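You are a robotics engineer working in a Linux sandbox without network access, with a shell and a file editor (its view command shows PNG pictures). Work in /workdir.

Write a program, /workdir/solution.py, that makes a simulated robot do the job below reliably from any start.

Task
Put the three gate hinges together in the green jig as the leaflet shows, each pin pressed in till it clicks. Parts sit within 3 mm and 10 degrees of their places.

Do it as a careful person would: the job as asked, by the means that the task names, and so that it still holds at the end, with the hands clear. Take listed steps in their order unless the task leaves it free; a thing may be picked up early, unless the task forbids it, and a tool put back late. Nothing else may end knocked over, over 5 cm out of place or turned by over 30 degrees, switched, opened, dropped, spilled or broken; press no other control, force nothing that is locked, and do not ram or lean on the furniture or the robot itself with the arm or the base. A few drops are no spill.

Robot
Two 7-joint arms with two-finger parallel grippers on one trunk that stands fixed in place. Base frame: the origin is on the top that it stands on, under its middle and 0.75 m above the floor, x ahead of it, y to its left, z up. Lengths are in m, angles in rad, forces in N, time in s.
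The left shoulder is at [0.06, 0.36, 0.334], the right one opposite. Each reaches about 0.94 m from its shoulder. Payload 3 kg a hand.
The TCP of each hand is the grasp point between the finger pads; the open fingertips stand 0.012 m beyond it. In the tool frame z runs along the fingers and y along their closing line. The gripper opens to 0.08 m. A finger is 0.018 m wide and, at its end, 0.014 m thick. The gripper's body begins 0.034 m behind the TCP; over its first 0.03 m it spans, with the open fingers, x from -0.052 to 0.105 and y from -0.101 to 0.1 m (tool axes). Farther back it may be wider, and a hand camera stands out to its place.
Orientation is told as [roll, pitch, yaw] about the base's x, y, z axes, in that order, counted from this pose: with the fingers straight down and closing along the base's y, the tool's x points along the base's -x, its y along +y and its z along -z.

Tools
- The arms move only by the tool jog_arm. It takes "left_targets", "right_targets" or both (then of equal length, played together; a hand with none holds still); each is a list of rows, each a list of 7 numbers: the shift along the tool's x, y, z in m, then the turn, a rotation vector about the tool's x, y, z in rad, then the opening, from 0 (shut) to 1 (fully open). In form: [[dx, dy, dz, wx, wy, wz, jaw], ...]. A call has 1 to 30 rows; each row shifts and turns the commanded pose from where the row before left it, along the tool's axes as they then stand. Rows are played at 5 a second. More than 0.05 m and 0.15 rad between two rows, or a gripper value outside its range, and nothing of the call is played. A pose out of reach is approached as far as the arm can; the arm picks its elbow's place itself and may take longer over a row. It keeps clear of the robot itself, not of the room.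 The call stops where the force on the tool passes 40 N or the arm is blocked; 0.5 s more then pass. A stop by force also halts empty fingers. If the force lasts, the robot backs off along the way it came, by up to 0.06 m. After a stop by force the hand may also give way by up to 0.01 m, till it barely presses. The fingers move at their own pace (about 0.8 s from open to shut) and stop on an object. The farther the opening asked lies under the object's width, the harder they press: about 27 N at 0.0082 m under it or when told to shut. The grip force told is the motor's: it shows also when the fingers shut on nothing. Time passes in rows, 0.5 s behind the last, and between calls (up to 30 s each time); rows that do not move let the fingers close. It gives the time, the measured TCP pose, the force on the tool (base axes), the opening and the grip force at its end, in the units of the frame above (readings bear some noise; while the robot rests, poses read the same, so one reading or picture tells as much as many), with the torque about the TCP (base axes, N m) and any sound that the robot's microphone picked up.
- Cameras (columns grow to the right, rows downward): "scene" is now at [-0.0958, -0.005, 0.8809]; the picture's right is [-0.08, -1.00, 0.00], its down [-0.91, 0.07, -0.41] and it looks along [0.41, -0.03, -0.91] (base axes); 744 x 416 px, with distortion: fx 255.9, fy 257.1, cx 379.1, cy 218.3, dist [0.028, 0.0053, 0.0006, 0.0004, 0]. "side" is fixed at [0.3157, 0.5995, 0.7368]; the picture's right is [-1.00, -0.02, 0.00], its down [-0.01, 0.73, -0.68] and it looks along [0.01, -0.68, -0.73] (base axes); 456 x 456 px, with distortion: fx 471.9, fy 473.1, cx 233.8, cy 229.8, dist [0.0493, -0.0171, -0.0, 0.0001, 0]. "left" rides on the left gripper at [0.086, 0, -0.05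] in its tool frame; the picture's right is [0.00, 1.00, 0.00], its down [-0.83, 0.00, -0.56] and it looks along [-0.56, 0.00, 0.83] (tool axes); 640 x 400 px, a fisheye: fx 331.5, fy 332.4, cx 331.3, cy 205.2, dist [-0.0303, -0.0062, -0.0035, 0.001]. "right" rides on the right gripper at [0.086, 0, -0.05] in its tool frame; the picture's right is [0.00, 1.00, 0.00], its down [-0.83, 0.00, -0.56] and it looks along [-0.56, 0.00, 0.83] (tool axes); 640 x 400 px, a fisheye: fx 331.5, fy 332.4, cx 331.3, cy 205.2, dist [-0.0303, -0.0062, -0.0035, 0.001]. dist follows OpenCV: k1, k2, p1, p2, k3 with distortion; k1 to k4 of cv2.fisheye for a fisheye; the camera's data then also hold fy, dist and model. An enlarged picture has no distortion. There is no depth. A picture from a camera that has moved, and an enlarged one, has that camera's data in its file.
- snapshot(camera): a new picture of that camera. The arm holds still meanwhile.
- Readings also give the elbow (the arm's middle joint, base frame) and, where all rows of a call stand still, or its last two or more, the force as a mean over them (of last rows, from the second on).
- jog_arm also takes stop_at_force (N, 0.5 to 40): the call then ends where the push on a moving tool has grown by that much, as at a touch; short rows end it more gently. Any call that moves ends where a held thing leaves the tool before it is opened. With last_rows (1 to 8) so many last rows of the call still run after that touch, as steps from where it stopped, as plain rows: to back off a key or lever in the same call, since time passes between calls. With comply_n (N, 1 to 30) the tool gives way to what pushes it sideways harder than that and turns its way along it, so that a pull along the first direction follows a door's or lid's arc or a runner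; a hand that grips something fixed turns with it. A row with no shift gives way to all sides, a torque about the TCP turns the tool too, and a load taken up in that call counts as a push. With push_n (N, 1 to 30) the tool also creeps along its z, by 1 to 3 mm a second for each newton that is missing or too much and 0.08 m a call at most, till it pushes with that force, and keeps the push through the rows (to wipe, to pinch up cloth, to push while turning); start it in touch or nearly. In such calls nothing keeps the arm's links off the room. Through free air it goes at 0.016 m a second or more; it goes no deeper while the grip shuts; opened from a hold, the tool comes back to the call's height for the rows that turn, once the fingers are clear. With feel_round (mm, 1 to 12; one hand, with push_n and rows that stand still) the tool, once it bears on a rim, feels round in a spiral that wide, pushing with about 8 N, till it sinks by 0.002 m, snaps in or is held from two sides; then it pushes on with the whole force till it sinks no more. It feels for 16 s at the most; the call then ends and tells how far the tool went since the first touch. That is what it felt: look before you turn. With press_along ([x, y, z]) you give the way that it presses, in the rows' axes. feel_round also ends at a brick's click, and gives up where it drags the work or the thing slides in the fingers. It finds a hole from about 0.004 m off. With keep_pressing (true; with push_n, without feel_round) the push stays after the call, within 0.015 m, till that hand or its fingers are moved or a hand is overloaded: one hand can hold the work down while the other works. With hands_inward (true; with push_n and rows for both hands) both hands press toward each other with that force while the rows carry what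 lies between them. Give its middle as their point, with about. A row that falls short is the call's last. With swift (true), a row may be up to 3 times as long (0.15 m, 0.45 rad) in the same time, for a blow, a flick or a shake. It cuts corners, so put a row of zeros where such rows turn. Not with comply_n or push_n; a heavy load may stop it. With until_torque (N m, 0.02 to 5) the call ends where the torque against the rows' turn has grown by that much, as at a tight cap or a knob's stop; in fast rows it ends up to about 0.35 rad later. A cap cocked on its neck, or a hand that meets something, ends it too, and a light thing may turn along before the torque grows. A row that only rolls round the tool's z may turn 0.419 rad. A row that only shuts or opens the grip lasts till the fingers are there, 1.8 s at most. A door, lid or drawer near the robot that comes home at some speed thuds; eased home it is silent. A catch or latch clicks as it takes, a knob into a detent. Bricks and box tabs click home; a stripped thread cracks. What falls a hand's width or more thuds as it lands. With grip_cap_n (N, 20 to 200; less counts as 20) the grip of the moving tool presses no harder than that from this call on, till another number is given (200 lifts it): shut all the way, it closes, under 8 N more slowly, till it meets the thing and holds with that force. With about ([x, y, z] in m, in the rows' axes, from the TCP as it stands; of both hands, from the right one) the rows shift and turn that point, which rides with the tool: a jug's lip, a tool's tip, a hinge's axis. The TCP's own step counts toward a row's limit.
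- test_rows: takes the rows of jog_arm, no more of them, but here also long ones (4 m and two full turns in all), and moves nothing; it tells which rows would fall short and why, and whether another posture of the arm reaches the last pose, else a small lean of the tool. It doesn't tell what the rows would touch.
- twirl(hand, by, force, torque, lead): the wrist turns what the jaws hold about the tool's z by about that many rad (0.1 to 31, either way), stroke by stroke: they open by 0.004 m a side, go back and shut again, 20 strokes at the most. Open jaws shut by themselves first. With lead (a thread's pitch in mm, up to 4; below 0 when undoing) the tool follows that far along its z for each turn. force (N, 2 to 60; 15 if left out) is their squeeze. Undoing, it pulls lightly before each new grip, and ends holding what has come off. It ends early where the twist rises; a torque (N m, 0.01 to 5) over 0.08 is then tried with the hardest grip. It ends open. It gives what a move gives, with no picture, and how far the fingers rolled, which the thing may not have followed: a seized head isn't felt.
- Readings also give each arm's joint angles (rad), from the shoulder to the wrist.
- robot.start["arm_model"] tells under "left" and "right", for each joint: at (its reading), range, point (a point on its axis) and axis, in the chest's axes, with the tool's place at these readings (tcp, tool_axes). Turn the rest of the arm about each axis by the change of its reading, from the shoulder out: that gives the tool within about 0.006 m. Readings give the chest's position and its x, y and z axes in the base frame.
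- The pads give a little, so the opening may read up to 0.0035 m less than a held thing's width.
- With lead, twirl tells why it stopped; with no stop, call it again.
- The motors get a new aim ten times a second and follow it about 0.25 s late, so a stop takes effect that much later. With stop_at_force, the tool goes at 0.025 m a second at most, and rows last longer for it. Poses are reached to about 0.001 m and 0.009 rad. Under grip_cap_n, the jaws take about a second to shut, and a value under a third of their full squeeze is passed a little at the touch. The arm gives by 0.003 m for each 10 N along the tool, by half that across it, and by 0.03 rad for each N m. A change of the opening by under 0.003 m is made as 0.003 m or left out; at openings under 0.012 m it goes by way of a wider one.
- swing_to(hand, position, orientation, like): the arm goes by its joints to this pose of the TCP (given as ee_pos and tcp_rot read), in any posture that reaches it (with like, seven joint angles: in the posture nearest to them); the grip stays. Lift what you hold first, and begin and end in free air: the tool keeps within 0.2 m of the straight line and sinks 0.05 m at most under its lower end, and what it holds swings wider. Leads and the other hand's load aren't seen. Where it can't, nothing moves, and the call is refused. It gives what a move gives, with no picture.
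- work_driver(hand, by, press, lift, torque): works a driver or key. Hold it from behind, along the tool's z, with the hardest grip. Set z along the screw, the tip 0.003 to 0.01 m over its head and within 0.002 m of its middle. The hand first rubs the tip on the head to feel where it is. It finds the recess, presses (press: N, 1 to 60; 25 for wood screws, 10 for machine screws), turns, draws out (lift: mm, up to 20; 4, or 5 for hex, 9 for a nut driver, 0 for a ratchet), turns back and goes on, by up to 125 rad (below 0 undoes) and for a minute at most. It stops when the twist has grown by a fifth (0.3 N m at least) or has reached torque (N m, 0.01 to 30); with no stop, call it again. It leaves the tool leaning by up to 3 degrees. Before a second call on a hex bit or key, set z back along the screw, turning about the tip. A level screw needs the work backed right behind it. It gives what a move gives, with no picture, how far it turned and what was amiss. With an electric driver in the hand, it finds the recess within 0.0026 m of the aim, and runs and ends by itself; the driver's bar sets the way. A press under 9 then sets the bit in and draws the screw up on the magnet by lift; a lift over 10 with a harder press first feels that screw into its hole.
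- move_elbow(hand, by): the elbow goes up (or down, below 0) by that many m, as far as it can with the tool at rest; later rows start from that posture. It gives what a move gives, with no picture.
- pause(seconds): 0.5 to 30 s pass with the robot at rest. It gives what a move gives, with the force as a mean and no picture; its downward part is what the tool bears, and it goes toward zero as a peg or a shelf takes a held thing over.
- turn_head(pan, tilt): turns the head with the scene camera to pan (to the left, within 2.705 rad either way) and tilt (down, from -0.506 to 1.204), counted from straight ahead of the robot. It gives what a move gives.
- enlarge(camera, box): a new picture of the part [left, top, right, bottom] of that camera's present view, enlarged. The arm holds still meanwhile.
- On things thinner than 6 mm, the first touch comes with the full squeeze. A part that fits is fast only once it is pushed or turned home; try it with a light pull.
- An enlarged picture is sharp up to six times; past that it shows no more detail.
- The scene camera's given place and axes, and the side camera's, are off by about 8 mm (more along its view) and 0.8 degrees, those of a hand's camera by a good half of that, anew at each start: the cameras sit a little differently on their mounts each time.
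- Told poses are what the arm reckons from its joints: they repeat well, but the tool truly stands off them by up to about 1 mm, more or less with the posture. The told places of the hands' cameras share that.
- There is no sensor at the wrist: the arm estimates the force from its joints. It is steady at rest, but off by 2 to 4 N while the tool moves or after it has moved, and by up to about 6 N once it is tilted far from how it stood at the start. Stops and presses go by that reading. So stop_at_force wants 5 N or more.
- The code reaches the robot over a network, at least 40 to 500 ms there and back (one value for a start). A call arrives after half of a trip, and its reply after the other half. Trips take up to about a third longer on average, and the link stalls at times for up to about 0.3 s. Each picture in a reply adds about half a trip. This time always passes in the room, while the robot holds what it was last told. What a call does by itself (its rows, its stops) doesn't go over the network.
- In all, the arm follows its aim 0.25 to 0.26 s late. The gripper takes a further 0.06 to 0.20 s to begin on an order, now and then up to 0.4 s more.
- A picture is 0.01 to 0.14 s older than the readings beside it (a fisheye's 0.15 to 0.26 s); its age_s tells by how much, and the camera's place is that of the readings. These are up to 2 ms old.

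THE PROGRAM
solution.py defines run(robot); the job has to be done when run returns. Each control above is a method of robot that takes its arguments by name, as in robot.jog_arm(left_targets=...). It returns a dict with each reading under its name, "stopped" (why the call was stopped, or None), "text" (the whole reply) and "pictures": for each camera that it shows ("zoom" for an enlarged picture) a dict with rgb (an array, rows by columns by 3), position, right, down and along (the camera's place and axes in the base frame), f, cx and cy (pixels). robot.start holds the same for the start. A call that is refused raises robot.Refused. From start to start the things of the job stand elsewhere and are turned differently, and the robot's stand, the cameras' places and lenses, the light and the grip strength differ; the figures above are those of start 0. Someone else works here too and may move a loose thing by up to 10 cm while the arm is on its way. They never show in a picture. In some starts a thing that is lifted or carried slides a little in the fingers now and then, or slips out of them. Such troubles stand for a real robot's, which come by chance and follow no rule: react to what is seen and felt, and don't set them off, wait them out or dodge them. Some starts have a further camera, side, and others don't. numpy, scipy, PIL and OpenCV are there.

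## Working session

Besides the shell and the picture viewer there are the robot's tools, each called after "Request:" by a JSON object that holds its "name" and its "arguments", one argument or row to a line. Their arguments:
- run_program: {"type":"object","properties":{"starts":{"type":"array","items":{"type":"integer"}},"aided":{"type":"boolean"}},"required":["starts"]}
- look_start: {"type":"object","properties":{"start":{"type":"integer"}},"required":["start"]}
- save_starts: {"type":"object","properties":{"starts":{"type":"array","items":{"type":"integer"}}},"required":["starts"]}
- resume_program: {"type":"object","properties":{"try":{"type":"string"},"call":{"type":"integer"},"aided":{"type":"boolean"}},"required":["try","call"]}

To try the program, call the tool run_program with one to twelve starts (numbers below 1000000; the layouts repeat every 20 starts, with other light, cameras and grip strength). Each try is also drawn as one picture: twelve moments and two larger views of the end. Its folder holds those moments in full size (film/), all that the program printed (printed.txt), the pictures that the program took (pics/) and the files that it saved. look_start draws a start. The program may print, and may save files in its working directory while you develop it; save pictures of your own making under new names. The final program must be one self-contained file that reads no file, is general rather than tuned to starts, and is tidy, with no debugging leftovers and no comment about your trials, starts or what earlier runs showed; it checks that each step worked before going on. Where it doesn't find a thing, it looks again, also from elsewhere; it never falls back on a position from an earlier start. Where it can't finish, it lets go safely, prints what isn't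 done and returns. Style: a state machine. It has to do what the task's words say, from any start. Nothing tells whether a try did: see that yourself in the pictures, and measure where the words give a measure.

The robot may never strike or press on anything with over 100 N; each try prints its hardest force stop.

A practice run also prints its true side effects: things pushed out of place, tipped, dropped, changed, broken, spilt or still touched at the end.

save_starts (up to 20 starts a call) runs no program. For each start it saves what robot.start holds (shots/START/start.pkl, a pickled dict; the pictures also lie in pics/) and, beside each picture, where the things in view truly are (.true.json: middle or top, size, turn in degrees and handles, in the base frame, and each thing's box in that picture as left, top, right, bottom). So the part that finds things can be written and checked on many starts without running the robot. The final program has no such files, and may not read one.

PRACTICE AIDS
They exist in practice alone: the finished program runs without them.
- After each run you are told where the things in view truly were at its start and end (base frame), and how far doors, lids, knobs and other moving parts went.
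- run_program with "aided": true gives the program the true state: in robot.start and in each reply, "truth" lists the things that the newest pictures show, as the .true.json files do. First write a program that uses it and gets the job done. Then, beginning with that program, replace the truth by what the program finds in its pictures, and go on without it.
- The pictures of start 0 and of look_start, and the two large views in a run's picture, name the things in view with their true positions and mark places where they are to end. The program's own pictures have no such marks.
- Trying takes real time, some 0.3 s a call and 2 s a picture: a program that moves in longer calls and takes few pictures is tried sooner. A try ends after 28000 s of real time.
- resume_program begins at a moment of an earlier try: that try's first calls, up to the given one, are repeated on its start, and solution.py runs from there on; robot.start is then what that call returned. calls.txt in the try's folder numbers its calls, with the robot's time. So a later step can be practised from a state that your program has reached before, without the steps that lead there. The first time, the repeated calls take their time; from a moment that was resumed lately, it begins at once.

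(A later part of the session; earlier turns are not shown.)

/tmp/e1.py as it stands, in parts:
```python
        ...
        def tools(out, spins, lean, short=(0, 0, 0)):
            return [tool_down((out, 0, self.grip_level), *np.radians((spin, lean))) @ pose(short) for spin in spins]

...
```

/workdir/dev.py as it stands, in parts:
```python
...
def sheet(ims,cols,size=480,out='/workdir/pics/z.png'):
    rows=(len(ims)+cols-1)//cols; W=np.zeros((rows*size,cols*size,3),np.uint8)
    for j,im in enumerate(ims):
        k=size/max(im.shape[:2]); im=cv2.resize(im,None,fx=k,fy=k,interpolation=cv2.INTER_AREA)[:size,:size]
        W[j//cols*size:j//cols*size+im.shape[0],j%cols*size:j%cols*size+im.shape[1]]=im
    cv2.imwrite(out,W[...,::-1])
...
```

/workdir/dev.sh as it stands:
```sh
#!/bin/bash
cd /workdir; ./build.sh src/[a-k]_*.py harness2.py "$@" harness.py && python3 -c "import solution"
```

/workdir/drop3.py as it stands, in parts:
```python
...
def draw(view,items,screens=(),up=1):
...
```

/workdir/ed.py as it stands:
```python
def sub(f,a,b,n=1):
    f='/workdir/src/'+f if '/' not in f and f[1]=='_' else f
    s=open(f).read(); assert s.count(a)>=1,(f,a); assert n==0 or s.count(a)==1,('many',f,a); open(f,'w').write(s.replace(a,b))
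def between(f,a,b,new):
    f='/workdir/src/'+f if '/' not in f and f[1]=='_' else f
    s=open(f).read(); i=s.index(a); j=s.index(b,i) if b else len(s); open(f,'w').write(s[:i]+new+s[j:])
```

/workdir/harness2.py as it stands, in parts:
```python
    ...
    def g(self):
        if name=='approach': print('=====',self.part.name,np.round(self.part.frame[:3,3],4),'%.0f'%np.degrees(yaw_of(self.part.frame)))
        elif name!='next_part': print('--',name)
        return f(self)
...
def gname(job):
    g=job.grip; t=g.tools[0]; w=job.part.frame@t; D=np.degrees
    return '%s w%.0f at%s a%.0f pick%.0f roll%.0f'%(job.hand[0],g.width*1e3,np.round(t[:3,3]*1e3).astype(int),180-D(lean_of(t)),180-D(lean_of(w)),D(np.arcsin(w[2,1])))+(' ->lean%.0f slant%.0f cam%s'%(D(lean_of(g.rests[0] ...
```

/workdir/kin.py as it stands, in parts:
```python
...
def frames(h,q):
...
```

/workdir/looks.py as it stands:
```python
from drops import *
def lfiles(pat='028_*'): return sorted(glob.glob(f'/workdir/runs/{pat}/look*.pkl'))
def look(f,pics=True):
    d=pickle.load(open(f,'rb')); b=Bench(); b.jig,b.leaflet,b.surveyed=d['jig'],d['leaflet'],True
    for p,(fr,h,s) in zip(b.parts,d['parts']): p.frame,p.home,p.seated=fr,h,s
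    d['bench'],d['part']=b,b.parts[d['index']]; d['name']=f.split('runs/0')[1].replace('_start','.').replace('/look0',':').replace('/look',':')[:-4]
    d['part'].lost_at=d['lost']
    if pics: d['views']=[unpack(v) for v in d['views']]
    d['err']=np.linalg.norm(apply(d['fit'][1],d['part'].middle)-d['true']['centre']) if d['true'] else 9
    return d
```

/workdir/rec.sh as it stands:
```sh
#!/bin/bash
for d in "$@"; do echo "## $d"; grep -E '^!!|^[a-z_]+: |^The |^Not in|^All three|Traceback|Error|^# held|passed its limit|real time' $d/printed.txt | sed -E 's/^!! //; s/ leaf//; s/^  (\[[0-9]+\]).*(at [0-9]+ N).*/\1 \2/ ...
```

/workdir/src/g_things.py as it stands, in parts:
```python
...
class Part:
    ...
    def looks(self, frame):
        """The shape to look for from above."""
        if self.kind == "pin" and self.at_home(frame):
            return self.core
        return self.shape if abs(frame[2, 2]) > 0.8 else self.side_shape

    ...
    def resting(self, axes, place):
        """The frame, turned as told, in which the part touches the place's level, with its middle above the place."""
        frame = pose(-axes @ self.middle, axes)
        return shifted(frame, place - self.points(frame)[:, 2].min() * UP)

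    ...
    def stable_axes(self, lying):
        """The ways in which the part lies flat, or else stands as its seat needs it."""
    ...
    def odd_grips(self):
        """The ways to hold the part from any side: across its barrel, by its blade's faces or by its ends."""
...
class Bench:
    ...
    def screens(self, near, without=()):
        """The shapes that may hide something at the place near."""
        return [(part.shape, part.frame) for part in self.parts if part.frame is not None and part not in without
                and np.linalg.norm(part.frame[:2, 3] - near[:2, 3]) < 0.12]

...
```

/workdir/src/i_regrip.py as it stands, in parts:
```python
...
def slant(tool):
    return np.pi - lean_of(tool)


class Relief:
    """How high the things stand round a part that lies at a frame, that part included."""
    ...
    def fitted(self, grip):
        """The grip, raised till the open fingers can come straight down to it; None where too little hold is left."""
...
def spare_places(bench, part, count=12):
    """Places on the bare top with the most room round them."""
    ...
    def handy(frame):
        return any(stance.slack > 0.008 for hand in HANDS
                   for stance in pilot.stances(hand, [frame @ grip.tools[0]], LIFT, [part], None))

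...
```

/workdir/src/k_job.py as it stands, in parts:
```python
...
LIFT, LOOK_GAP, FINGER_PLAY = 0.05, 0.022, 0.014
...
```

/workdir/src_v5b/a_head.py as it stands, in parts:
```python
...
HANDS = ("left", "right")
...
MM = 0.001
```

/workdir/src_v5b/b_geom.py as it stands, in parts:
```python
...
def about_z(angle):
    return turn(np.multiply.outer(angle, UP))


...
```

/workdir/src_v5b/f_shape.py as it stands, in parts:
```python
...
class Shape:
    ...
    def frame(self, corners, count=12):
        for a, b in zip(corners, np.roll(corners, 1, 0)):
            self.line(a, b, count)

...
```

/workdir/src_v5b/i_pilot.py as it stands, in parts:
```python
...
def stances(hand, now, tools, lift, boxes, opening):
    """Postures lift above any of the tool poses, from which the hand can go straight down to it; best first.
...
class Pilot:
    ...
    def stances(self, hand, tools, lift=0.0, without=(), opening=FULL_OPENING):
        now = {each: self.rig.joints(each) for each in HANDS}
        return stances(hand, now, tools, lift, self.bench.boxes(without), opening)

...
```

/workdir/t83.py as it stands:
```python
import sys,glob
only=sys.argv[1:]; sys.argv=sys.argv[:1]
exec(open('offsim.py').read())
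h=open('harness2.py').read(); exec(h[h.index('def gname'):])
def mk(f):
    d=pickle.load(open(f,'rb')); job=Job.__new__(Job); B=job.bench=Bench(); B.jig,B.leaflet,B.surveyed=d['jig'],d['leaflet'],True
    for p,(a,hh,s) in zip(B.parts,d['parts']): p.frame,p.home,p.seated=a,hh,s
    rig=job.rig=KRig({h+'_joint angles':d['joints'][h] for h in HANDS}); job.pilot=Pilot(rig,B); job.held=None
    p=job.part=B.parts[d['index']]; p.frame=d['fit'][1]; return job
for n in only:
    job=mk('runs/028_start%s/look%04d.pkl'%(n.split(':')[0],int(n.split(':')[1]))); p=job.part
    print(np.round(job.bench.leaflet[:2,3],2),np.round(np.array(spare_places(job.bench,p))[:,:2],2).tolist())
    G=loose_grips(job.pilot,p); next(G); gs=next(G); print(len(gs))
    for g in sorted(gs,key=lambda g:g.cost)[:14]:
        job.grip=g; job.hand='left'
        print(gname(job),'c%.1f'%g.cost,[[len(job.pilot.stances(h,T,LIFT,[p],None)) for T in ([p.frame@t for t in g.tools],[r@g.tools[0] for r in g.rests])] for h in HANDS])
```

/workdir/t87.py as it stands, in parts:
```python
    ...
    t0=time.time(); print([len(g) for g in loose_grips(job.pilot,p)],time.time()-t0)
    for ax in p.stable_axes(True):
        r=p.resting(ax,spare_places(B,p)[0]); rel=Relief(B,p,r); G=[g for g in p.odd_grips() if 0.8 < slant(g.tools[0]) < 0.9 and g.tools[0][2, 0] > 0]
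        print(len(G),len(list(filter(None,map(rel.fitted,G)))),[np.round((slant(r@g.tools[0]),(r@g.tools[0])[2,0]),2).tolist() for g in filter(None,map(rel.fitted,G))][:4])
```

```bash
cd /workdir; python3 - <<'E'
s=open('t83.py').read()
s=s[:s.index("    for g in sorted(gs")]+'''    for g in sorted(gs,key=lambda g:g.cost):
        job.grip=g; job.hand='left'
        c=[[len(job.pilot.stances(h,T,LIFT,[p],None)) for T in ([p.frame@t for t in g.tools],[r@g.tools[0] for r in g.rests])] for h in HANDS]
        if c[0][0] or c[1][0] or (g.tools[0][2,0]<0 and c[0][1]+c[1][1]): print(gname(job).replace('->lean0',''),c)
'''
open('t83.py','w').write(s)
E
OMP_NUM_THREADS=1 python3 t83.py 2:342 | awk 'NR<3 || /5[0-9]\]/' | head -24
```

```text
[ 0.49 -0.04] [[0.46, -0.42], [0.46, -0.34], [0.5, 0.34]]
132
l w27 at[-4 -8 51] a45 pick47 roll-15  slant45 camv [[0, 30], [0, 30]]
l w27 at[-4 -8 51] a40 pick52 roll-15  slant40 camv [[0, 30], [0, 30]]
l w27 at[-4 -8 54] a45 pick47 roll-15  slant45 camv [[0, 30], [0, 30]]
l w27 at[-4 -8 54] a40 pick52 roll-15  slant40 camv [[0, 30], [0, 30]]
l w27 at[-4 -8 56] a45 pick47 roll-15  slant45 camv [[0, 30], [0, 30]]
l w27 at[-4 -8 56] a40 pick52 roll-15  slant40 camv [[0, 30], [0, 30]]
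l w27 at[ -6 -10  51] a40 pick53 roll-20  slant40 camv [[0, 30], [0, 30]]
l w27 at[ -6 -10  54] a40 pick53 roll-20  slant40 camv [[0, 30], [0, 30]]
l w27 at[ -6 -10  56] a40 pick53 roll-20  slant40 camv [[0, 30], [0, 30]]
l w27 at[ -6 -10  51] a45 pick48 roll-20  slant45 camv [[0, 30], [0, 30]]
l w27 at[ -6 -10  54] a45 pick48 roll-20  slant45 camv [[0, 30], [0, 30]]
l w27 at[ -6 -10  56] a45 pick48 roll-20  slant45 camv [[0, 30], [0, 30]]
```

```bash
cd /workdir; sed -n 1,45p src/c_kin.py; python3 - <<'E'
s=open('t83.py').read()
s=s[:s.index("for n in only")]+'''job=mk('runs/028_start2/look0342.pkl'); job.part.frame=None; B=job.bench
for p in [B.parts[int(i)] for i in only]:
    places=spare_places(B,p); ax=p.stable_axes(True)[0]; keep,p.frame=p.frame,None; job.part=p
    R=lambda ax:[p.resting(about_z(y)@ax,pl) for pl in places for y in np.arange(12)*np.pi/6]
    L,S=R(ax),R(np.eye(3)); rel=Relief(B,p,L[0]); p.frame=L[0]; out={}
    for g in filter(None,(rel.fitted(g) for g in p.odd_grips() if slant(L[0]@g.tools[0])<1 and slant(g.tools[0])<1.25)):
        t=g.tools[0]; key=(round(np.degrees(slant(t))),round(np.degrees(slant(L[0]@t))),'^' if (L[0]@t)[2,0]>0 else 'v')
        if key in out: continue
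        ok=[h for h in HANDS if job.pilot.stances(h,[s@t for s in S],LIFT,[p],None)]
        n=sum(any(job.pilot.stances(h,[l@t],LIFT,[p],None) for h in ok) for l in L)
        if n: out[key]=(n,round(t[2,3]*1e3))
    print(p.name,len(L),out,flush=True); p.frame=keep
'''
open('t88.py','w').write(s)
E
export OMP_NUM_THREADS=1; (python3 t88.py 0 1 2 3 > o1.txt 2>&1 & python3 t88.py 5 9 10 11 > o2.txt 2>&1; wait); cat o1.txt o2.txt | tr -d "'"
```

```text
# ---------------------------------------------------------------- arm model

LINK_A = (0, 0, 0, 0.0825, -0.0825, 0, 0.088)
LINK_D = (0.333, 0, 0.316, 0, 0.384, 0, 0)
LINK_TWIST = turn(np.outer((0, -1, 1, 1, -1, 1, 1), (np.pi / 2, 0, 0)))
TOOL_LENGTH = 0.207
ARM_FOOT = {"left": np.array([0.06, 0.36, 0.001]), "right": np.array([0.06, -0.36, 0.001])}
JOINT_SIGN = {"left": np.array([-1, 1, -1, -1, -1, -1, -1]), "right": np.array([1, 1, 1, -1, 1, -1, 1])}
JOINT_ZERO = {"left": np.array([0, 0, 0, 0, 0, np.pi, -np.pi / 4]),
              "right": np.array([0, 0, 0, 0, 0, np.pi, np.pi / 4])}
JOINT_LOW = np.array([-2.862, -1.727, -2.862, 0.105, -2.862, -0.575, -3.647])
JOINT_HIGH = np.array([2.862, 1.727, 2.862, 3.036, 2.862, 3.124, 2.076])

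# Balls (x, y, z, radius) that cover the seven links and the gripper's body.
LINK_BALLS = (
    [(0, -.075, 0, .055), (0, -.03, 0, .058), (0, -.04, -.06, .055), (0, -.015, -.11, .057), (0, 0, -.16, .057)],
    [(0, 0, .03, .058), (0, 0, .075, .055), (0, -.06, .04, .055), (0, -.11, .015, .057), (0, -.16, 0, .057)],
    [(0, 0, -.1, .057), (.02, .01, -.055, .055), (.0825, .06, 0, .053), (.0825, .025, 0, .055)],
    [(0, 0, .025, .055), (0, 0, .06, .053), (-.0825, .1, 0, .056), (-.06, .055, .015, .054)],
    [(0, 0, -.22, .056), (0, .035, -.18, .045), (0, .07, -.13, .036), (0, .085, -.09, .034),
     (0, .09, -.05, .036), (0, .08, 0, .048), (0, .04, 0, .048)],
    [(0, 0, .005, .049), (.045, 0, .005, .047), (.088, .04, 0, .043), (.088, -.01, 0, .045)],
    [(0, 0, .075, .044), (.04, .04, .083, .026), (.058, .058, .083, .022)],
    [(0, y, -.088, .031) for y in (-.074, -.037, 0, .037, .074)]
    + [(0, y, -.058, .024) for y in (-.08, -.053, -.027, 0, .027, .053, .08)]
    + [(0, -.091, -.046, .014), (0, .091, -.046, .014), (-.029, 0, -.058, .024), (.029, 0, -.058, .024)]
    + [(.096, -.012, -.045, .009), (.096, .012, -.045, .009), (.093, 0, -.064, .02), (.06, 0, -.075, .018)],
)
BALL_LINK = np.array([link for link, balls in enumerate(LINK_BALLS, 1) for _ in balls])
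BALLS = np.array([ball for balls in LINK_BALLS for ball in balls])


def link_frames(hand, joints):
    """Frames of the foot, the links and the tool, for each row of joint angles."""
    angles = np.atleast_2d(joints) * JOINT_SIGN[hand] + JOINT_ZERO[hand]
    frames = np.tile(pose(ARM_FOOT[hand]), (len(angles), 9, 1, 1))
    step = np.tile(np.eye(4), (len(angles), 1, 1))
    for i, twist in enumerate(LINK_TWIST):
        step[:, :3, :3] = twist @ about_z(angles[:, i])
        step[:, :3, 3] = twist @ (LINK_A[i], 0, LINK_D[i])
        frames[:, i + 1] = frames[:, i] @ step
    frames[:, 8] = frames[:, 7] @ standing(0, 0, TOOL_LENGTH, np.pi - JOINT_ZERO[hand][6])
    return frames
small lower leaf 60 {(40, 52, ^): (7, 40), (65, 29, v): (12, 33)}
medium lower leaf 48 {(40, 52, ^): (4, 40), (45, 47, ^): (6, 49), (65, 29, v): (6, 47)}
large lower leaf 36 {(40, 53, ^): (5, 47), (45, 49, ^): (6, 51), (40, 52, ^): (4, 47), (45, 47, ^): (6, 51), (65, 32, v): (7, 51), (65, 29, v): (6, 47)}
small pin 144 {(65, 25, v): (31, 43), (40, 50, ^): (12, 43), (45, 45, ^): (15, 50)}
large pin 144 {(65, 25, v): (30, 43), (40, 50, ^): (12, 43), (45, 45, ^): (17, 50)}
small upper leaf 60 {(40, 52, ^): (7, 40), (65, 29, v): (15, 33)}
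medium upper leaf 48 {(40, 52, ^): (6, 40), (45, 47, ^): (8, 49), (65, 29, v): (7, 47)}
large upper leaf 36 {(40, 53, ^): (5, 47), (45, 49, ^): (8, 51), (40, 52, ^): (6, 47), (45, 47, ^): (8, 51), (65, 32, v): (8, 51), (65, 29, v): (6, 47)}
```

```bash
cd /workdir; cat > e7.py <<'E'
from ed import *
between('i_regrip.py','    grips = [relief.fitted(grip) for grip in part.odd_grips() if 0.8','    def handy(','''    grips = [relief.fitted(part.grip(0, 0, part.length - 2 * MM, [spin], -40)) for spin in range(0, 360, 15)]
    grip = min(filter(None, grips), key=lambda each: slant(frames[0] @ each.tools[0]), default=None)

''')
E
PYTHONPATH=. python3 e7.py; ./dev.sh drop3.py; export OMP_NUM_THREADS=1; (python3 t78.py 0 1:09 2:11 5:10 12:09 > o1.txt 2>&1 & python3 t78.py 1 12:11 1:04 2:05 5:00 > o2.txt 2>&1; wait); sed -E 's/ at\[[^]]*\]//g; s/ (roll|slant|a)-?[0-9]+//g; s/ c[0-9.+]+//g; s/ cam.//g' o1.txt o2.txt | cut -c1-170
```

```text
1:09 small upper t90 4s sp6 | !no grip on the small
2:11 large upper t89 12s sp3 | l w27 pick15 ->lean90 | [0.49 0.25] | l w27 pick29 ->lean0 | [0.51 0.32] | ok
5:10 medium upper t105 14s sp7 | r w24 pick15 ->lean90 | [ 0.42 -0.14] | r w24 pick52 ->lean0 | [ 0.37 -0.12] | ok
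12:09 small upper t82 3s sp6 | !no grip on the small
12:11 large upper t78 19s sp4 | r w27 pick38 ->lean90 | [0.47 0.29] | l w27 pick29 ->lean0 | [0.5  0.35] | ok
1:04 medium pin t90 2s sp8 | !no grip on the mediu
2:05 large pin t90 3s sp12 | !no grip on the large
5:00 small lower t91 2s sp8 | !no grip on the small
```

```bash
cd /workdir; python3 - <<'E'
s=open('t87.py').read()
s=s[:s.index("    for ax in")]+'''    for ax in p.stable_axes(True):
        R=[p.resting(about_z(y)@ax,pl) for pl in spare_places(B,p) for y in np.arange(12)*np.pi/6]; r=R[0]; rel=Relief(B,p,r)
        for lv in (2,0):
          G=list(filter(None,[rel.fitted(p.grip(0,0,p.length-lv*MM,[s],-40)) for s in range(0,360,5)])); g=min(G,key=lambda g:slant(r@g.tools[0]))
          print(len(G),np.round(g.tools[0][:3,3]*1e3),np.round(slant(r@g.tools[0]),2),np.round([max(s.slack for s in S)*1e3 for f in R for h in HANDS for S in [job.pilot.stances(h,[f@g.tools[0]],LIFT,[p],None)] if S]))
'''
open('t87.py','w').write(s)
E
OMP_NUM_THREADS=1 python3 t87.py 1:09 2:05
```

```text
1:09 small upper leaf [0.401 0.096 0.007] z [ 1.  -0.2  0. ] jig [ 0.26 -0.03] leaflet [0.45 0.03] fitted 208 reach 48
[0, 68, 0] 2.4378762245178223
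2 [ -4. -11.  40.] 0.89 [14. 26. 26. 26. 26. 14.]
2 [ -4. -11.  42.] 0.89 [13. 26. 22. 26. 26. 16.]
2 [-4. 11. 40.] 0.89 [26. 26. 26.  7.  8.  8. -0. -0.]
2 [-4. 11. 42.] 0.89 [-1. 26. 26. 26.  4. 11. 11.  4.  4.]
2:05 large pin [ 0.338 -0.148  0.008] z [-0.2  1.   0. ] jig [ 0.32 -0.02] leaflet [ 0.49 -0.04] fitted 170 reach 50
[0, 60, 0] 2.720705986022949
5 [ 6. -0. 50.] 0.87 [ 4.  4.  4.  4.  4.  4.  4. -0.  4. -2.  4.  4.]
5 [ 6. -0. 52.] 0.87 [3. 4. 4. 4. 4. 4. 4. 2. 4. 3. 3. 4. 4.]
```

```bash
cd /workdir; cat > e7.py <<'E'
from ed import *
between('i_regrip.py','    relief = Relief(pilot.bench, part, frames[0])','    grip = min(','''    relief, lean = Relief(pilot.bench, part, frames[0]), -40 if part.reach else -45
    grips = [relief.fitted(part.grip(0, 0, part.length - 2 * MM, [spin], lean)) for spin in range(0, 360, 5)]
''')
E
PYTHONPATH=. python3 e7.py; ./dev.sh drop3.py; export OMP_NUM_THREADS=1; (python3 t78.py 0 1:09 12:09 5:00 > o1.txt 2>&1 & python3 t78.py 1 1:04 2:05  > o2.txt 2>&1; wait); sed -E 's/ at\[[^]]*\]//g; s/ (roll|slant|a)-?[0-9]+//g; s/ c[0-9.+]+//g; s/ cam.//g' o1.txt o2.txt | cut -c1-170
```

```text
1:09 small upper t90 14s sp6 | r w21 pick16 ->lean90 | [ 0.53 -0.42] | r w21 pick52 ->lean0 | [ 0.36 -0.11] | ok
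12:09 small upper t82 14s sp6 | l w42 pick8 ->lean90 | [ 0.3  -0.19] | r w21 pick29 ->lean0 | [ 0.42 -0.1 ] | ok
5:00 small lower t91 18s sp8 | r w42 pick3 ->lean90 | [ 0.41 -0.07] | r w21 pick52 ->lean0 | [ 0.36 -0.05] | ok
1:04 medium pin t90 11s sp8 | l w14 pick0 ->lean90 | [ 0.45 -0.24] | r w14 pick25 ->lean0 | [ 0.5  -0.42] | ok
2:05 large pin t90 12s sp12 | r w16 pick0 ->lean90 | [ 0.46 -0.45] | r w16 pick45 ->lean0 | [ 0.46 -0.42] | ok
```

Request:
{"name": "run_program", "arguments": {
  "starts": [12,4,7,9],
  "aided": true
}}

```text
start 12: the program ran to its end; ended at 2531 s after 1600 calls; force stops 1, the hardest at 46 N; side effects: none; picture: runs/029_start12/film.png
truly, at the start (base frame, m): hinge jig middle [0.297, -0.023, 0.014], turned 34.0 degrees; small lower leaf middle [0.247, 0.176, 0.032], turned -85.0 degrees; small nylon washer middle [0.309, -0.379, 0.023], turned -84.0 degrees; small upper leaf middle [0.367, 0.327, 0.039], turned -85.0 degrees; medium lower leaf middle [0.238, 0.315, 0.036], turned -85.0 degrees; medium nylon washer middle [0.297, -0.26, 0.023], turned -84.0 degrees; medium upper leaf middle [0.37, 0.256, 0.043], turned -85.0 degrees; large lower leaf middle [0.248, 0.246, 0.039], turned -85.0 degrees; large nylon washer middle [0.303, -0.319, 0.023], turned -84.0 degrees; large upper leaf middle [0.373, 0.186, 0.048], turned -85.0 degrees; small hinge pin middle [0.383, -0.311, 0.037], turned 6.0 degrees; medium hinge pin middle [0.389, -0.371, 0.037], turned 6.0 degrees; large hinge pin middle [0.377, -0.251, 0.037], turned 6.0 degrees; hinge leaflet middle [0.579, -0.055, 0.133], turned -96.0 degrees; hinge leaf board middle [0.305, 0.251, 0.006], turned -85.0 degrees; hinge pin board middle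 [0.343, -0.315, 0.014], turned -84.0 degrees
truly, at the end (base frame, m): hinge jig middle [0.297, -0.023, 0.014], turned 34.0 degrees; small lower leaf middle [0.223, -0.065, 0.033], turned 34.0 degrees; small nylon washer middle [0.235, -0.082, 0.057], turned -99.0 degrees; small upper leaf middle [0.247, -0.1, 0.087], turned 34.0 degrees; medium lower leaf middle [0.291, -0.014, 0.037], turned 34.0 degrees; medium nylon washer middle [0.305, -0.034, 0.064], turned -82.0 degrees; medium upper leaf middle [0.319, -0.055, 0.098], turned 35.0 degrees; large lower leaf middle [0.359, 0.036, 0.04], turned 35.0 degrees; large nylon washer middle [0.303, -0.319, 0.023], turned -84.0 degrees; large upper leaf middle [0.373, 0.186, 0.048], turned -85.0 degrees; medium hinge pin middle [0.305, -0.034, 0.065], turned 89.0 degrees; large hinge pin middle [0.35, -0.15, 0.008], turned 19.0 degrees

start 4: the program ran to its end; ended at 1833 s after 1163 calls; force stops 0; side effects: none; picture: runs/029_start4/film.png
truly, at the start (base frame, m): hinge jig middle [0.27, -0.046, 0.014], turned 37.0 degrees; small lower leaf middle [0.237, 0.197, 0.032], turned -91.0 degrees; small nylon washer middle [0.306, -0.41, 0.023], turned -56.0 degrees; small upper leaf middle [0.373, 0.334, 0.039], turned -91.0 degrees; medium lower leaf middle [0.244, 0.337, 0.036], turned -91.0 degrees; medium nylon washer middle [0.239, -0.311, 0.023], turned -56.0 degrees; medium upper leaf middle [0.368, 0.264, 0.043], turned -91.0 degrees; large lower leaf middle [0.246, 0.267, 0.039], turned -91.0 degrees; large nylon washer middle [0.272, -0.361, 0.023], turned -56.0 degrees; large upper leaf middle [0.363, 0.195, 0.048], turned -91.0 degrees; small hinge pin middle [0.338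, -0.315, 0.037], turned 34.0 degrees; medium hinge pin middle [0.372, -0.365, 0.037], turned 34.0 degrees; large hinge pin middle [0.305, -0.266, 0.037], turned 34.0 degrees; hinge leaflet middle [0.58, -0.09, 0.133], turned -97.0 degrees; hinge pin board middle [0.305, -0.338, 0.014], turned -56.0 degrees; hinge leaf board middle [0.303, 0.266, 0.006], turned -91.0 degrees
truly, at the end (base frame, m): hinge jig middle [0.27, -0.046, 0.014], turned 37.0 degrees; small lower leaf middle [0.199, -0.092, 0.033], turned 37.0 degrees; small nylon washer middle [0.211, -0.108, 0.057], turned -45.0 degrees; small upper leaf middle [0.225, -0.126, 0.086], turned 37.0 degrees; medium lower leaf middle [0.265, -0.039, 0.037], turned 36.0 degrees; medium nylon washer middle [0.279, -0.058, 0.064], turned -50.0 degrees; medium upper leaf middle [0.294, -0.079, 0.098], turned 37.0 degrees; large lower leaf middle [0.331, 0.015, 0.04], turned 35.0 degrees; large nylon washer middle [0.346, -0.008, 0.071], turned -32.0 degrees; large upper leaf middle [0.364, -0.031, 0.109], turned 37.0 degrees; small hinge pin middle [0.212, -0.108, 0.058], turned 93.0 degrees; medium hinge pin middle [0.279, -0.059, 0.065], turned 40.0 degrees; large hinge pin middle [0.347, -0.008, 0.072], turned 68.0 degrees

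start 7: the program ran to its end; ended at 1347 s after 812 calls; force stops 1, the hardest at 48 N; side effects: none; picture: runs/029_start7/film.png
truly, at the start (base frame, m): hinge jig middle [0.317, -0.014, 0.014], turned 80.0 degrees; small lower leaf middle [0.229, 0.222, 0.032], turned -102.0 degrees; small nylon washer middle [0.226, -0.374, 0.023], turned -87.0 degrees; small upper leaf middle [0.388, 0.331, 0.039], turned -102.0 degrees; medium lower leaf middle [0.261, 0.358, 0.036], turned -102.0 degrees; medium nylon washer middle [0.22, -0.254, 0.023], turned -87.0 degrees; medium upper leaf middle [0.37, 0.263, 0.043], turned -102.0 degrees; large lower leaf middle [0.25, 0.289, 0.039], turned -102.0 degrees; large nylon washer middle [0.223, -0.314, 0.023], turned -87.0 degrees; large upper leaf middle [0.352, 0.196, 0.048], turned -102.0 degrees; small hinge pin middle [0.303, -0.31, 0.037], turned 3.0 degrees; medium hinge pin middle [0.306, -0.37, 0.037], turned 3.0 degrees; large hinge pin middle [0.3, -0.25, 0.037], turned 3.0 degrees; hinge leaflet middle [0.566, -0.107, 0.133], turned -85.0 degrees; hinge leaf board middle [0.306, 0.277, 0.006], turned -102.0 degrees; hinge pin board middle [0.263, -0.312, 0.014], turned -87.0 degrees
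truly, at the end (base frame, m): hinge jig middle [0.317, -0.015, 0.014], turned 80.0 degrees; small lower leaf middle [0.297, -0.097, 0.033], turned 81.0 degrees; small nylon washer middle [0.318, -0.101, 0.057], turned -97.0 degrees; small upper leaf middle [0.339, -0.104, 0.086], turned 80.0 degrees; medium lower leaf middle [0.307, -0.013, 0.037], turned 80.0 degrees; medium nylon washer middle [0.332, -0.017, 0.064], turned -57.0 degrees; medium upper leaf middle [0.356, -0.022, 0.098], turned 80.0 degrees; large lower leaf middle [0.319, 0.071, 0.04], turned 80.0 degrees; large nylon washer middle [0.346, 0.066, 0.071], turned -156.0 degrees; large upper leaf middle [0.375, 0.062, 0.109], turned 80.0 degrees; small hinge pin middle [0.318, -0.101, 0.058], turned 13.0 degrees; medium hinge pin middle [0.331, -0.017, 0.065], turned 13.0 degrees; large hinge pin middle [0.347, 0.066, 0.072], turned 32.0 degrees

start 9: the program ran to its end; ended at 2136 s after 1067 calls; force stops 0; side effects: none; picture: runs/029_start9/film.png
truly, at the start (base frame, m): hinge jig middle [0.323, 0.024, 0.014], turned -175.0 degrees; small lower leaf middle [0.233, 0.168, 0.032], turned -94.0 degrees; small nylon washer middle [0.201, -0.344, 0.023], turned -93.0 degrees; small upper leaf middle [0.376, 0.298, 0.039], turned -94.0 degrees; medium lower leaf middle [0.247, 0.308, 0.036], turned -94.0 degrees; medium nylon washer middle [0.208, -0.224, 0.023], turned -93.0 degrees; medium upper leaf middle [0.367, 0.229, 0.043], turned -94.0 degrees; large lower leaf middle [0.245, 0.238, 0.039], turned -94.0 degrees; large nylon washer middle [0.204, -0.284, 0.023], turned -93.0 degrees; large upper leaf middle [0.359, 0.159, 0.048], turned -94.0 degrees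; small hinge pin middle [0.284, -0.288, 0.037], turned -3.0 degrees; medium hinge pin middle [0.281, -0.348, 0.037], turned -3.0 degrees; large hinge pin middle [0.287, -0.228, 0.037], turned -3.0 degrees; hinge leaflet middle [0.579, -0.051, 0.133], turned -87.0 degrees; hinge leaf board middle [0.302, 0.233, 0.006], turned -94.0 degrees
truly, at the end (base frame, m): hinge jig middle [0.323, 0.024, 0.014], turned -175.0 degrees; small lower leaf middle [0.409, 0.025, 0.033], turned -175.0 degrees; small nylon washer middle [0.407, 0.045, 0.057], turned 4.0 degrees; small upper leaf middle [0.423, 0.187, 0.012], turned 132.0 degrees; medium lower leaf middle [0.324, 0.014, 0.037], turned -176.0 degrees; medium nylon washer middle [0.322, 0.038, 0.064], turned -57.0 degrees; medium upper leaf middle [0.321, 0.064, 0.097], turned -178.0 degrees; large lower leaf middle [0.24, 0.004, 0.04], turned -175.0 degrees; large nylon washer middle [0.237, 0.031, 0.071], turned -59.0 degrees; large upper leaf middle [0.234, 0.06, 0.109], turned -175.0 degrees; small hinge pin middle [0.407, 0.046, 0.058], turned 34.0 degrees; medium hinge pin middle [0.322, 0.038, 0.065], turned 30.0 degrees; large hinge pin middle [0.237, 0.032, 0.072], turned 28.0 degrees
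```

```bash
cd /workdir; cat > rec2.sh <<'E'
#!/bin/bash
for d in "$@"; do W=200 ./rec.sh $d | grep -v -E '^# held|^changes' | sed -E 's/^carry: forced drop of/\nDROP/; s/^look ([0-9]+) \[[^]]*\] (q[-.0-9]+) at\[ ?([-.0-9]+) +([-.0-9]+) +([-.0-9]+) *\] lean([0-9]+) TRUE.* t([0-9]+)/L\1 \2 (\3 \4 \5) \6\/\7/; s/^grip ([0-9]+) (.) (w[0-9]+) at\[[^]]*\] (a[0-9]+) pick([0-9]+) roll[-0-9]+/G\2 \3 \4 p\5/; s/ ->lean([0-9]+) slant.*/>\1/' | awk '/^$/{printf "\n";next}{printf "%s; ",$0}'; echo; done
E
chmod +x rec2.sh; ./rec2.sh runs/029_start{12,4,7,9}
```

```text
## runs/029_start12; 
DROP small lower; L127 q.44 (.259 .1 .007) 90/90; Gr w21 a90 p16>90; L166 q.33 (.419 -.08 .007) 91/90; Gr w21 a40 p53>0; L207 q.51 (.5 .34 .021) 0/0; Gl w21 a0 p0; 
DROP large lower; L283 q.13 (.306 .152 .055) 180/0; L312 q.43 (.293 .176 .039) 0/0; Gr w27 a0 p0; [321] at 46 N; 
DROP small pin; L370 q.16 (.349 -.24 .026) 90/0; L398 q.07 (.236 .162 .036) 0/0; L412 q.15 (.368 -.054 .033) 90/0; L424 q.19 (.305 -.082 .036) 0/0; L436 q.06 (.232 .218 .045) 0/0; L448 q.11 (.237 -.124 .045) 0/0; L456 q.04 (.518 -.493 .045) 0/0; L471 q.09 (.217 .327 .017) 90/0; L480 q.11 (.358 -.414 .025) 0/0; Gl w12 a0 p0; approach: the small pin is not where it was; L502 q.16 (.33 -.072 .033) 90/0; L530 q.09 (.233 .13 .006) 90/0; L544 q.15 (.308 -.086 .052) 0/0; L557 q.19 (.366 -.055 .033) 90/0; L569 q.06 (.233 .204 .045) 0/0; L581 q.20 (.245 -.143 .006) 90/0; L594 q.07 (.255 .333 .045) 0/0; L608 q.57 (.412 -.325 .037) 0/0; Gr w12 a0 p0; 
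DROP large pin; L688 q.14 (.331 -.063 .036) 0/90; L716 q.14 (.354 -.147 .019) 90/90; L728 q.08 (.212 .16 .019) 90/90; L740 q.12 (.247 -.144 .008) 90/90; L755 q.11 (.374 -.054 .019) 90/90; L767 q.05 (.212 .2 .045) 0/90; L781 q.08 (.219 .327 .019) 90/90; L793 q.11 (.234 .128 .008) 90/90; L802 q.17 (.392 -.408 .028) 90/90; search: the large pin is nowhere in sight; L888 q.18 (.336 -.061 .045) 0/90; L916 q.16 (.352 -.147 .028) 90/90; L928 q.11 (.233 -.153 .037) 0/90; L940 q.08 (.214 .162 .028) 90/90; L955 q.13 (.36 -.062 .035) 90/90; L964 q.07 (.575 -.512 .045) 0/90; L972 q.07 (.565 -.463 .045) 0/90; L984 q.06 (.233 .206 .045) 0/90; L998 q.11 (.561 -.241 .052) 0/90; Gl w16 a0 p0; approach: the large pin is not where it was; L1021 q.12 (.337 -.053 .036) 0/90; L1049 q.16 (.342 -.152 .008) 90/90; L1061 q.10 (.214 .157 .028) 90/90; L1073 q.15 (.246 -.145 .008) 90/90; L1088 q.11 (.367 -.053 .028) 90/90; L1100 q.05 (.231 .223 .045) 0/90; L1114 q.07 (.271 .327 .036) 0/90; L1126 q.08 (.222 .141 .045) 0/90; L1135 q.13 (.392 -.408 .028) 90/90; search: the large pin is nowhere in sight; L1221 q.18 (.349 -.051 .028) 90/90; L1249 q.13 (.353 -.147 .019) 90/90; L1261 q.12 (.252 -.141 .008) 90/90; L1273 q.07 (.231 .163 .028) 90/90; L1281 q.06 (.551 -.44 .052) 0/90; L1289 q.06 (.573 -.451 .036) 0/90; L1302 q.13 (.374 -.054 .019) 90/90; L1314 q.05 (.244 .229 .045) 0/90; L1322 q.05 (.521 -.47 .052) 0/90; Gr w16 a90 p0>90; grasp: the large pin is not in the hand; L1346 q.23 (.328 -.066 .023) 90/90; L1374 q.14 (.342 -.151 .008) 90/90; L1386 q.11 (.247 -.144 .008) 90/90; L1398 q.08 (.215 .164 .035) 90/90; The medium washer does not sit as it should.; L1453 q.28 (.305 -.034 .062) 0/14; 
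DROP medium upper; L1508 q.10 (.361 .151 .052) 0/90; L1536 q.30 (.321 .264 .019) 90/90; Gl w24 a60 p33>0; L1570 q.45 (.479 .341 .032) 0/0; Gl w24 a0 p0; Not in place: large pin large washer large upper; real time 3481 s; 
## runs/029_start4; 
DROP large lower; L177 q.16 (.329 .018 .039) 180/0; L206 q.54 (.27 .119 .028) 0/0; Gr w27 a0 p0; grasp: the part slipped out of the fingers; L257 q.36 (.338 -.315 .036) 0/0; 
DROP small pin; L290 q.14 (.315 -.237 .026) 90/0; L318 q.16 (.348 -.072 .026) 90/0; L330 q.21 (.292 -.1 .052) 0/0; L343 q.08 (.22 .186 .033) 90/0; L355 q.05 (.225 .211 .052) 0/0; Gl w12 a0 p0; approach: the small pin is not where it was; L376 q.15 (.283 -.096 .036) 0/0; L404 q.16 (.337 -.078 .033) 90/0; L416 q.18 (.283 -.103 .045) 0/0; L429 q.09 (.222 .183 .017) 90/0; L441 q.06 (.208 .214 .052) 0/0; L453 q.15 (.226 -.148 .052) 0/0; L466 q.09 (.235 .342 .045) 0/0; L478 q.60 (.35 -.321 .053) 0/0; Gr w12 a20 p20; 
DROP large pin; L555 q.09 (.362 .017 .052) 0/90; L583 q.23 (.313 -.132 .008) 90/90; L596 q.08 (.207 .187 .035) 90/90; L608 q.13 (.335 -.085 .028) 90/90; L620 q.06 (.125 -.02 .052) 0/90; Gl w52 a90 p40>90; Gl w52 a90 p40>90; L662 q.16 (.498 .319 .008) 90/90; L693 q.22 (.498 .319 .008) 90/90; L705 q.14 (.291 -.12 .025) 0/90; L718 q.08 (.257 .05 .036) 0/90; L730 q.07 (.206 .197 .035) 90/90; Gl w16 a45 p45>0; grasp: the part slipped out of the fingers; L760 q.27 (.496 .319 .008) 90/90; L792 q.14 (.488 .31 .039) 33/90; L804 q.17 (.284 -.12 .025) 0/90; Gl w16 a40 p50>0; L844 q.37 (.381 -.16 .025) 0/0; Gl w16 a0 p0; 
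DROP medium washer; L921 q.15 (.281 -.11 .038) 72/0; L949 q.45 (.239 -.2 .002) 0/0; Gl w24 a0 p0; 
DROP small upper; L1027 q.08 (.32 .216 .048) 0/0; L1055 q.50 (.381 .291 .039) 0/0; Gl w4 a0 p0; 
DROP medium upper; L1112 q.53 (.251 .019 .044) 0/0; Gl w24 a0 p0; All three hinges are together.; real time 2515 s; 
## runs/029_start7; 
DROP small lower; L128 q.16 (.313 -.012 .032) 180/90; L157 q.42 (.219 .061 .006) 90/90; Gr w21 a65 p29>0; L193 q.60 (.399 -.2 .021) 0/0; Gr w21 a0 p0; [201] at 48 N; 
DROP medium lower; L248 q.15 (.298 .123 .038) 88/0; L277 q.69 (.27 .233 .035) 0/0; Gr w24 a0 p0; carry: the part slipped out of the fingers; L491 q.13 (.421 .304 .039) 180/90; L522 q.49 (.532 .362 .007) 90/90; Gl w42 a90 p1>90; L559 q.47 (.501 .32 .007) 90/90; Gl w21 a40 p52>0; L598 q.50 (.499 .32 .028) 0/0; Gl w21 a0 p0; 
DROP large upper; L677 q.18 (.304 .01 .19) 173/73; L705 q.48 (.293 .128 .019) 73/73; Gl w27 a90 p23>90; L743 q.48 (.501 .32 .009) 90/90; Gl w27 a65 p29>0; L780 q.50 (.5 .32 .037) 0/0; Gl w27 a0 p0; All three hinges are together.; real time 1866 s; 
## runs/029_start9; 
DROP large lower; L172 q.13 (.232 .156 .02) 90/0; L201 q.15 (.241 .226 .036) 90/0; L213 q.15 (.267 .198 .055) 180/0; L226 q.15 (.303 -.04 .048) 180/0; L238 q.12 (.099 -.033 .036) 90/0; L253 q.10 (.406 -.046 .039) 180/0; L266 q.12 (.475 -.002 .048) 180/0; L278 q.10 (.228 .085 .048) 107/0; search: the large lower is nowhere in sight; Gr w27 a0 p0; 
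DROP large pin; L418 q.17 (.262 .022 .052) 0/0; L446 q.52 (.275 -.09 .026) 0/0; Gl w16 a0 p0; 
DROP small upper; L579 q.15 (.445 .079 .055) 0/90; L609 q.47 (.422 .188 .013) 90/90; approach: no grip on the small upper is in reach; L628 q.45 (.422 .188 .013) 90/90; approach: no grip on the small upper is in reach; L645 q.46 (.422 .188 .012) 90/90; approach: no grip on the small upper is in reach; 
DROP large upper; L702 q.16 (.246 .08 .057) 0/96; L730 q.10 (.305 -.237 .064) 0/96; L742 q.07 (.198 -.222 .057) 0/96; L754 q.04 (.094 -.213 .036) 90/96; L769 q.08 (.085 -.009 .009) 90/96; L777 q.13 (.329 -.363 .037) 180/96; L789 q.11 (.342 -.236 .048) 180/96; L804 q.12 (.243 -.368 .029) 90/96; search: the large upper is nowhere in sight; Gr w4 a10 p10; approach: the large upper is not where it was; L865 q.12 (.207 .024 .048) 0/96; L894 q.18 (.401 .203 .037) 0/96; L902 q.08 (.339 -.359 .036) 90/96; L914 q.07 (.185 -.244 .037) 0/96; L926 q.10 (.29 -.223 .057) 0/96; L939 q.09 (.193 -.312 .057) 0/96; L951 q.16 (.343 -.233 .048) 0/96; L963 q.12 (.409 -.075 .048) 0/96; L975 q.12 (.209 .201 .057) 0/96; Gl w27 a0 p0; approach: the large upper is not where it was; L997 q.46 (.365 .189 .022) 96/96; Gr w27 a45 p52>0; L1035 q.49 (.319 -.119 .037) 0/0; Gr w27 a0 p0; Not in place: small upper; real time 3221 s; 
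```

```bash
cd /workdir; grep -E '^\s+\[(319|32[0-3])\]' runs/029_start12/printed.txt | cut -c1-200;  grep -E '^\s+\[(199|20[0-3])\]' runs/029_start7/printed.txt | cut -c1-200; cat > lk.py <<'E'
import sys
from looks import *
ims=[]
for a in sys.argv[1:]:
    r,n=a.split(':'); r=r.split('.'); d=look('runs/0%s_start%s/look%04d.pkl'%(r[0],r[1],int(n))); p=d['part']; fr=d['fit'][1]
    print(a,d['true'])
    vs=[draw(v,[(p.looks(fr),fr)],d['bench'].screens(fr,[p])) for v in d['views']]; ims+=vs+[0*vs[0]]*(3-len(vs))
sheet(ims,3,480)
E
python3 lk.py 29.12:716 29.9:201 29.9:894 | cut -c1-200
```

```text
  [319] 495s jog_arm r {'stop_at_force': 8} p[0.2651, 0.182, 0.0571] r[0.002, 0.007, 2.946] F[1.0, -1.3, 1.2] w0.0356 
  [321] 497s jog_arm r  p[0.2649, 0.1817, 0.0575] r[0.002, 0.005, 2.946] F[-0.3, -1.8, 3.1] w0.0258 stopped in row 1 (right hand): the force on the tool passed its limit at 46 N (the readings are from
  [322] 497s jog_arm r  p[0.265, 0.1818, 0.0575] r[0.002, 0.005, 2.946] F[-0.2, -1.7, 2.7] w0.0258 
  [323] 499s jog_arm r  p[0.2646, 0.1817, 0.1068] r[0.002, 0.005, 2.946] F[0.4, -1.4, -4.5] w0.0258 
  [199] 303s jog_arm r {'stop_at_force': 8} p[0.3812, -0.1901, 0.0324] r[-0.004, -0.004, 2.616] F[-0.1, -0.8, 1.3] w0.0295 
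  [201] 304s jog_arm r  p[0.3811, -0.1901, 0.0327] r[-0.002, -0.004, 2.616] F[-0.1, 0.4, 1.2] w0.0199 stopped in row 1 (right hand): the force on the tool passed its limit at 48 N (the readings are fr
  [202] 305s jog_arm r  p[0.3809, -0.1902, 0.0327] r[0.0, -0.005, 2.616] F[-0.6, 0.0, 1.3] w0.0199 
  [203] 307s jog_arm r  p[0.3814, -0.19, 0.0825] r[-0.002, -0.005, 2.616] F[-0.8, -0.4, -3.7] w0.0199 
29.12:716 {'name': 'large hinge pin', 'centre': [0.35, -0.15, 0.008], 'size': [0.016, 0.016, 0.052], 'yaw': 19.0, 'tilt': 90, 'foot_top_z': [-0.002, 0.018]}
29.9:201 {'name': 'large lower leaf', 'centre': [0.248, 0.256, 0.039], 'size': [0.027, 0.083, 0.056], 'yaw': -105.0, 'tilt': 0, 'foot_top_z': [0.011, 0.067]}
29.9:894 {'name': 'large upper leaf', 'centre': [0.365, 0.188, 0.022], 'size': [0.027, 0.083, 0.073], 'yaw': -161.0, 'tilt': 96, 'foot_top_z': [-0.002, 0.046]}
```

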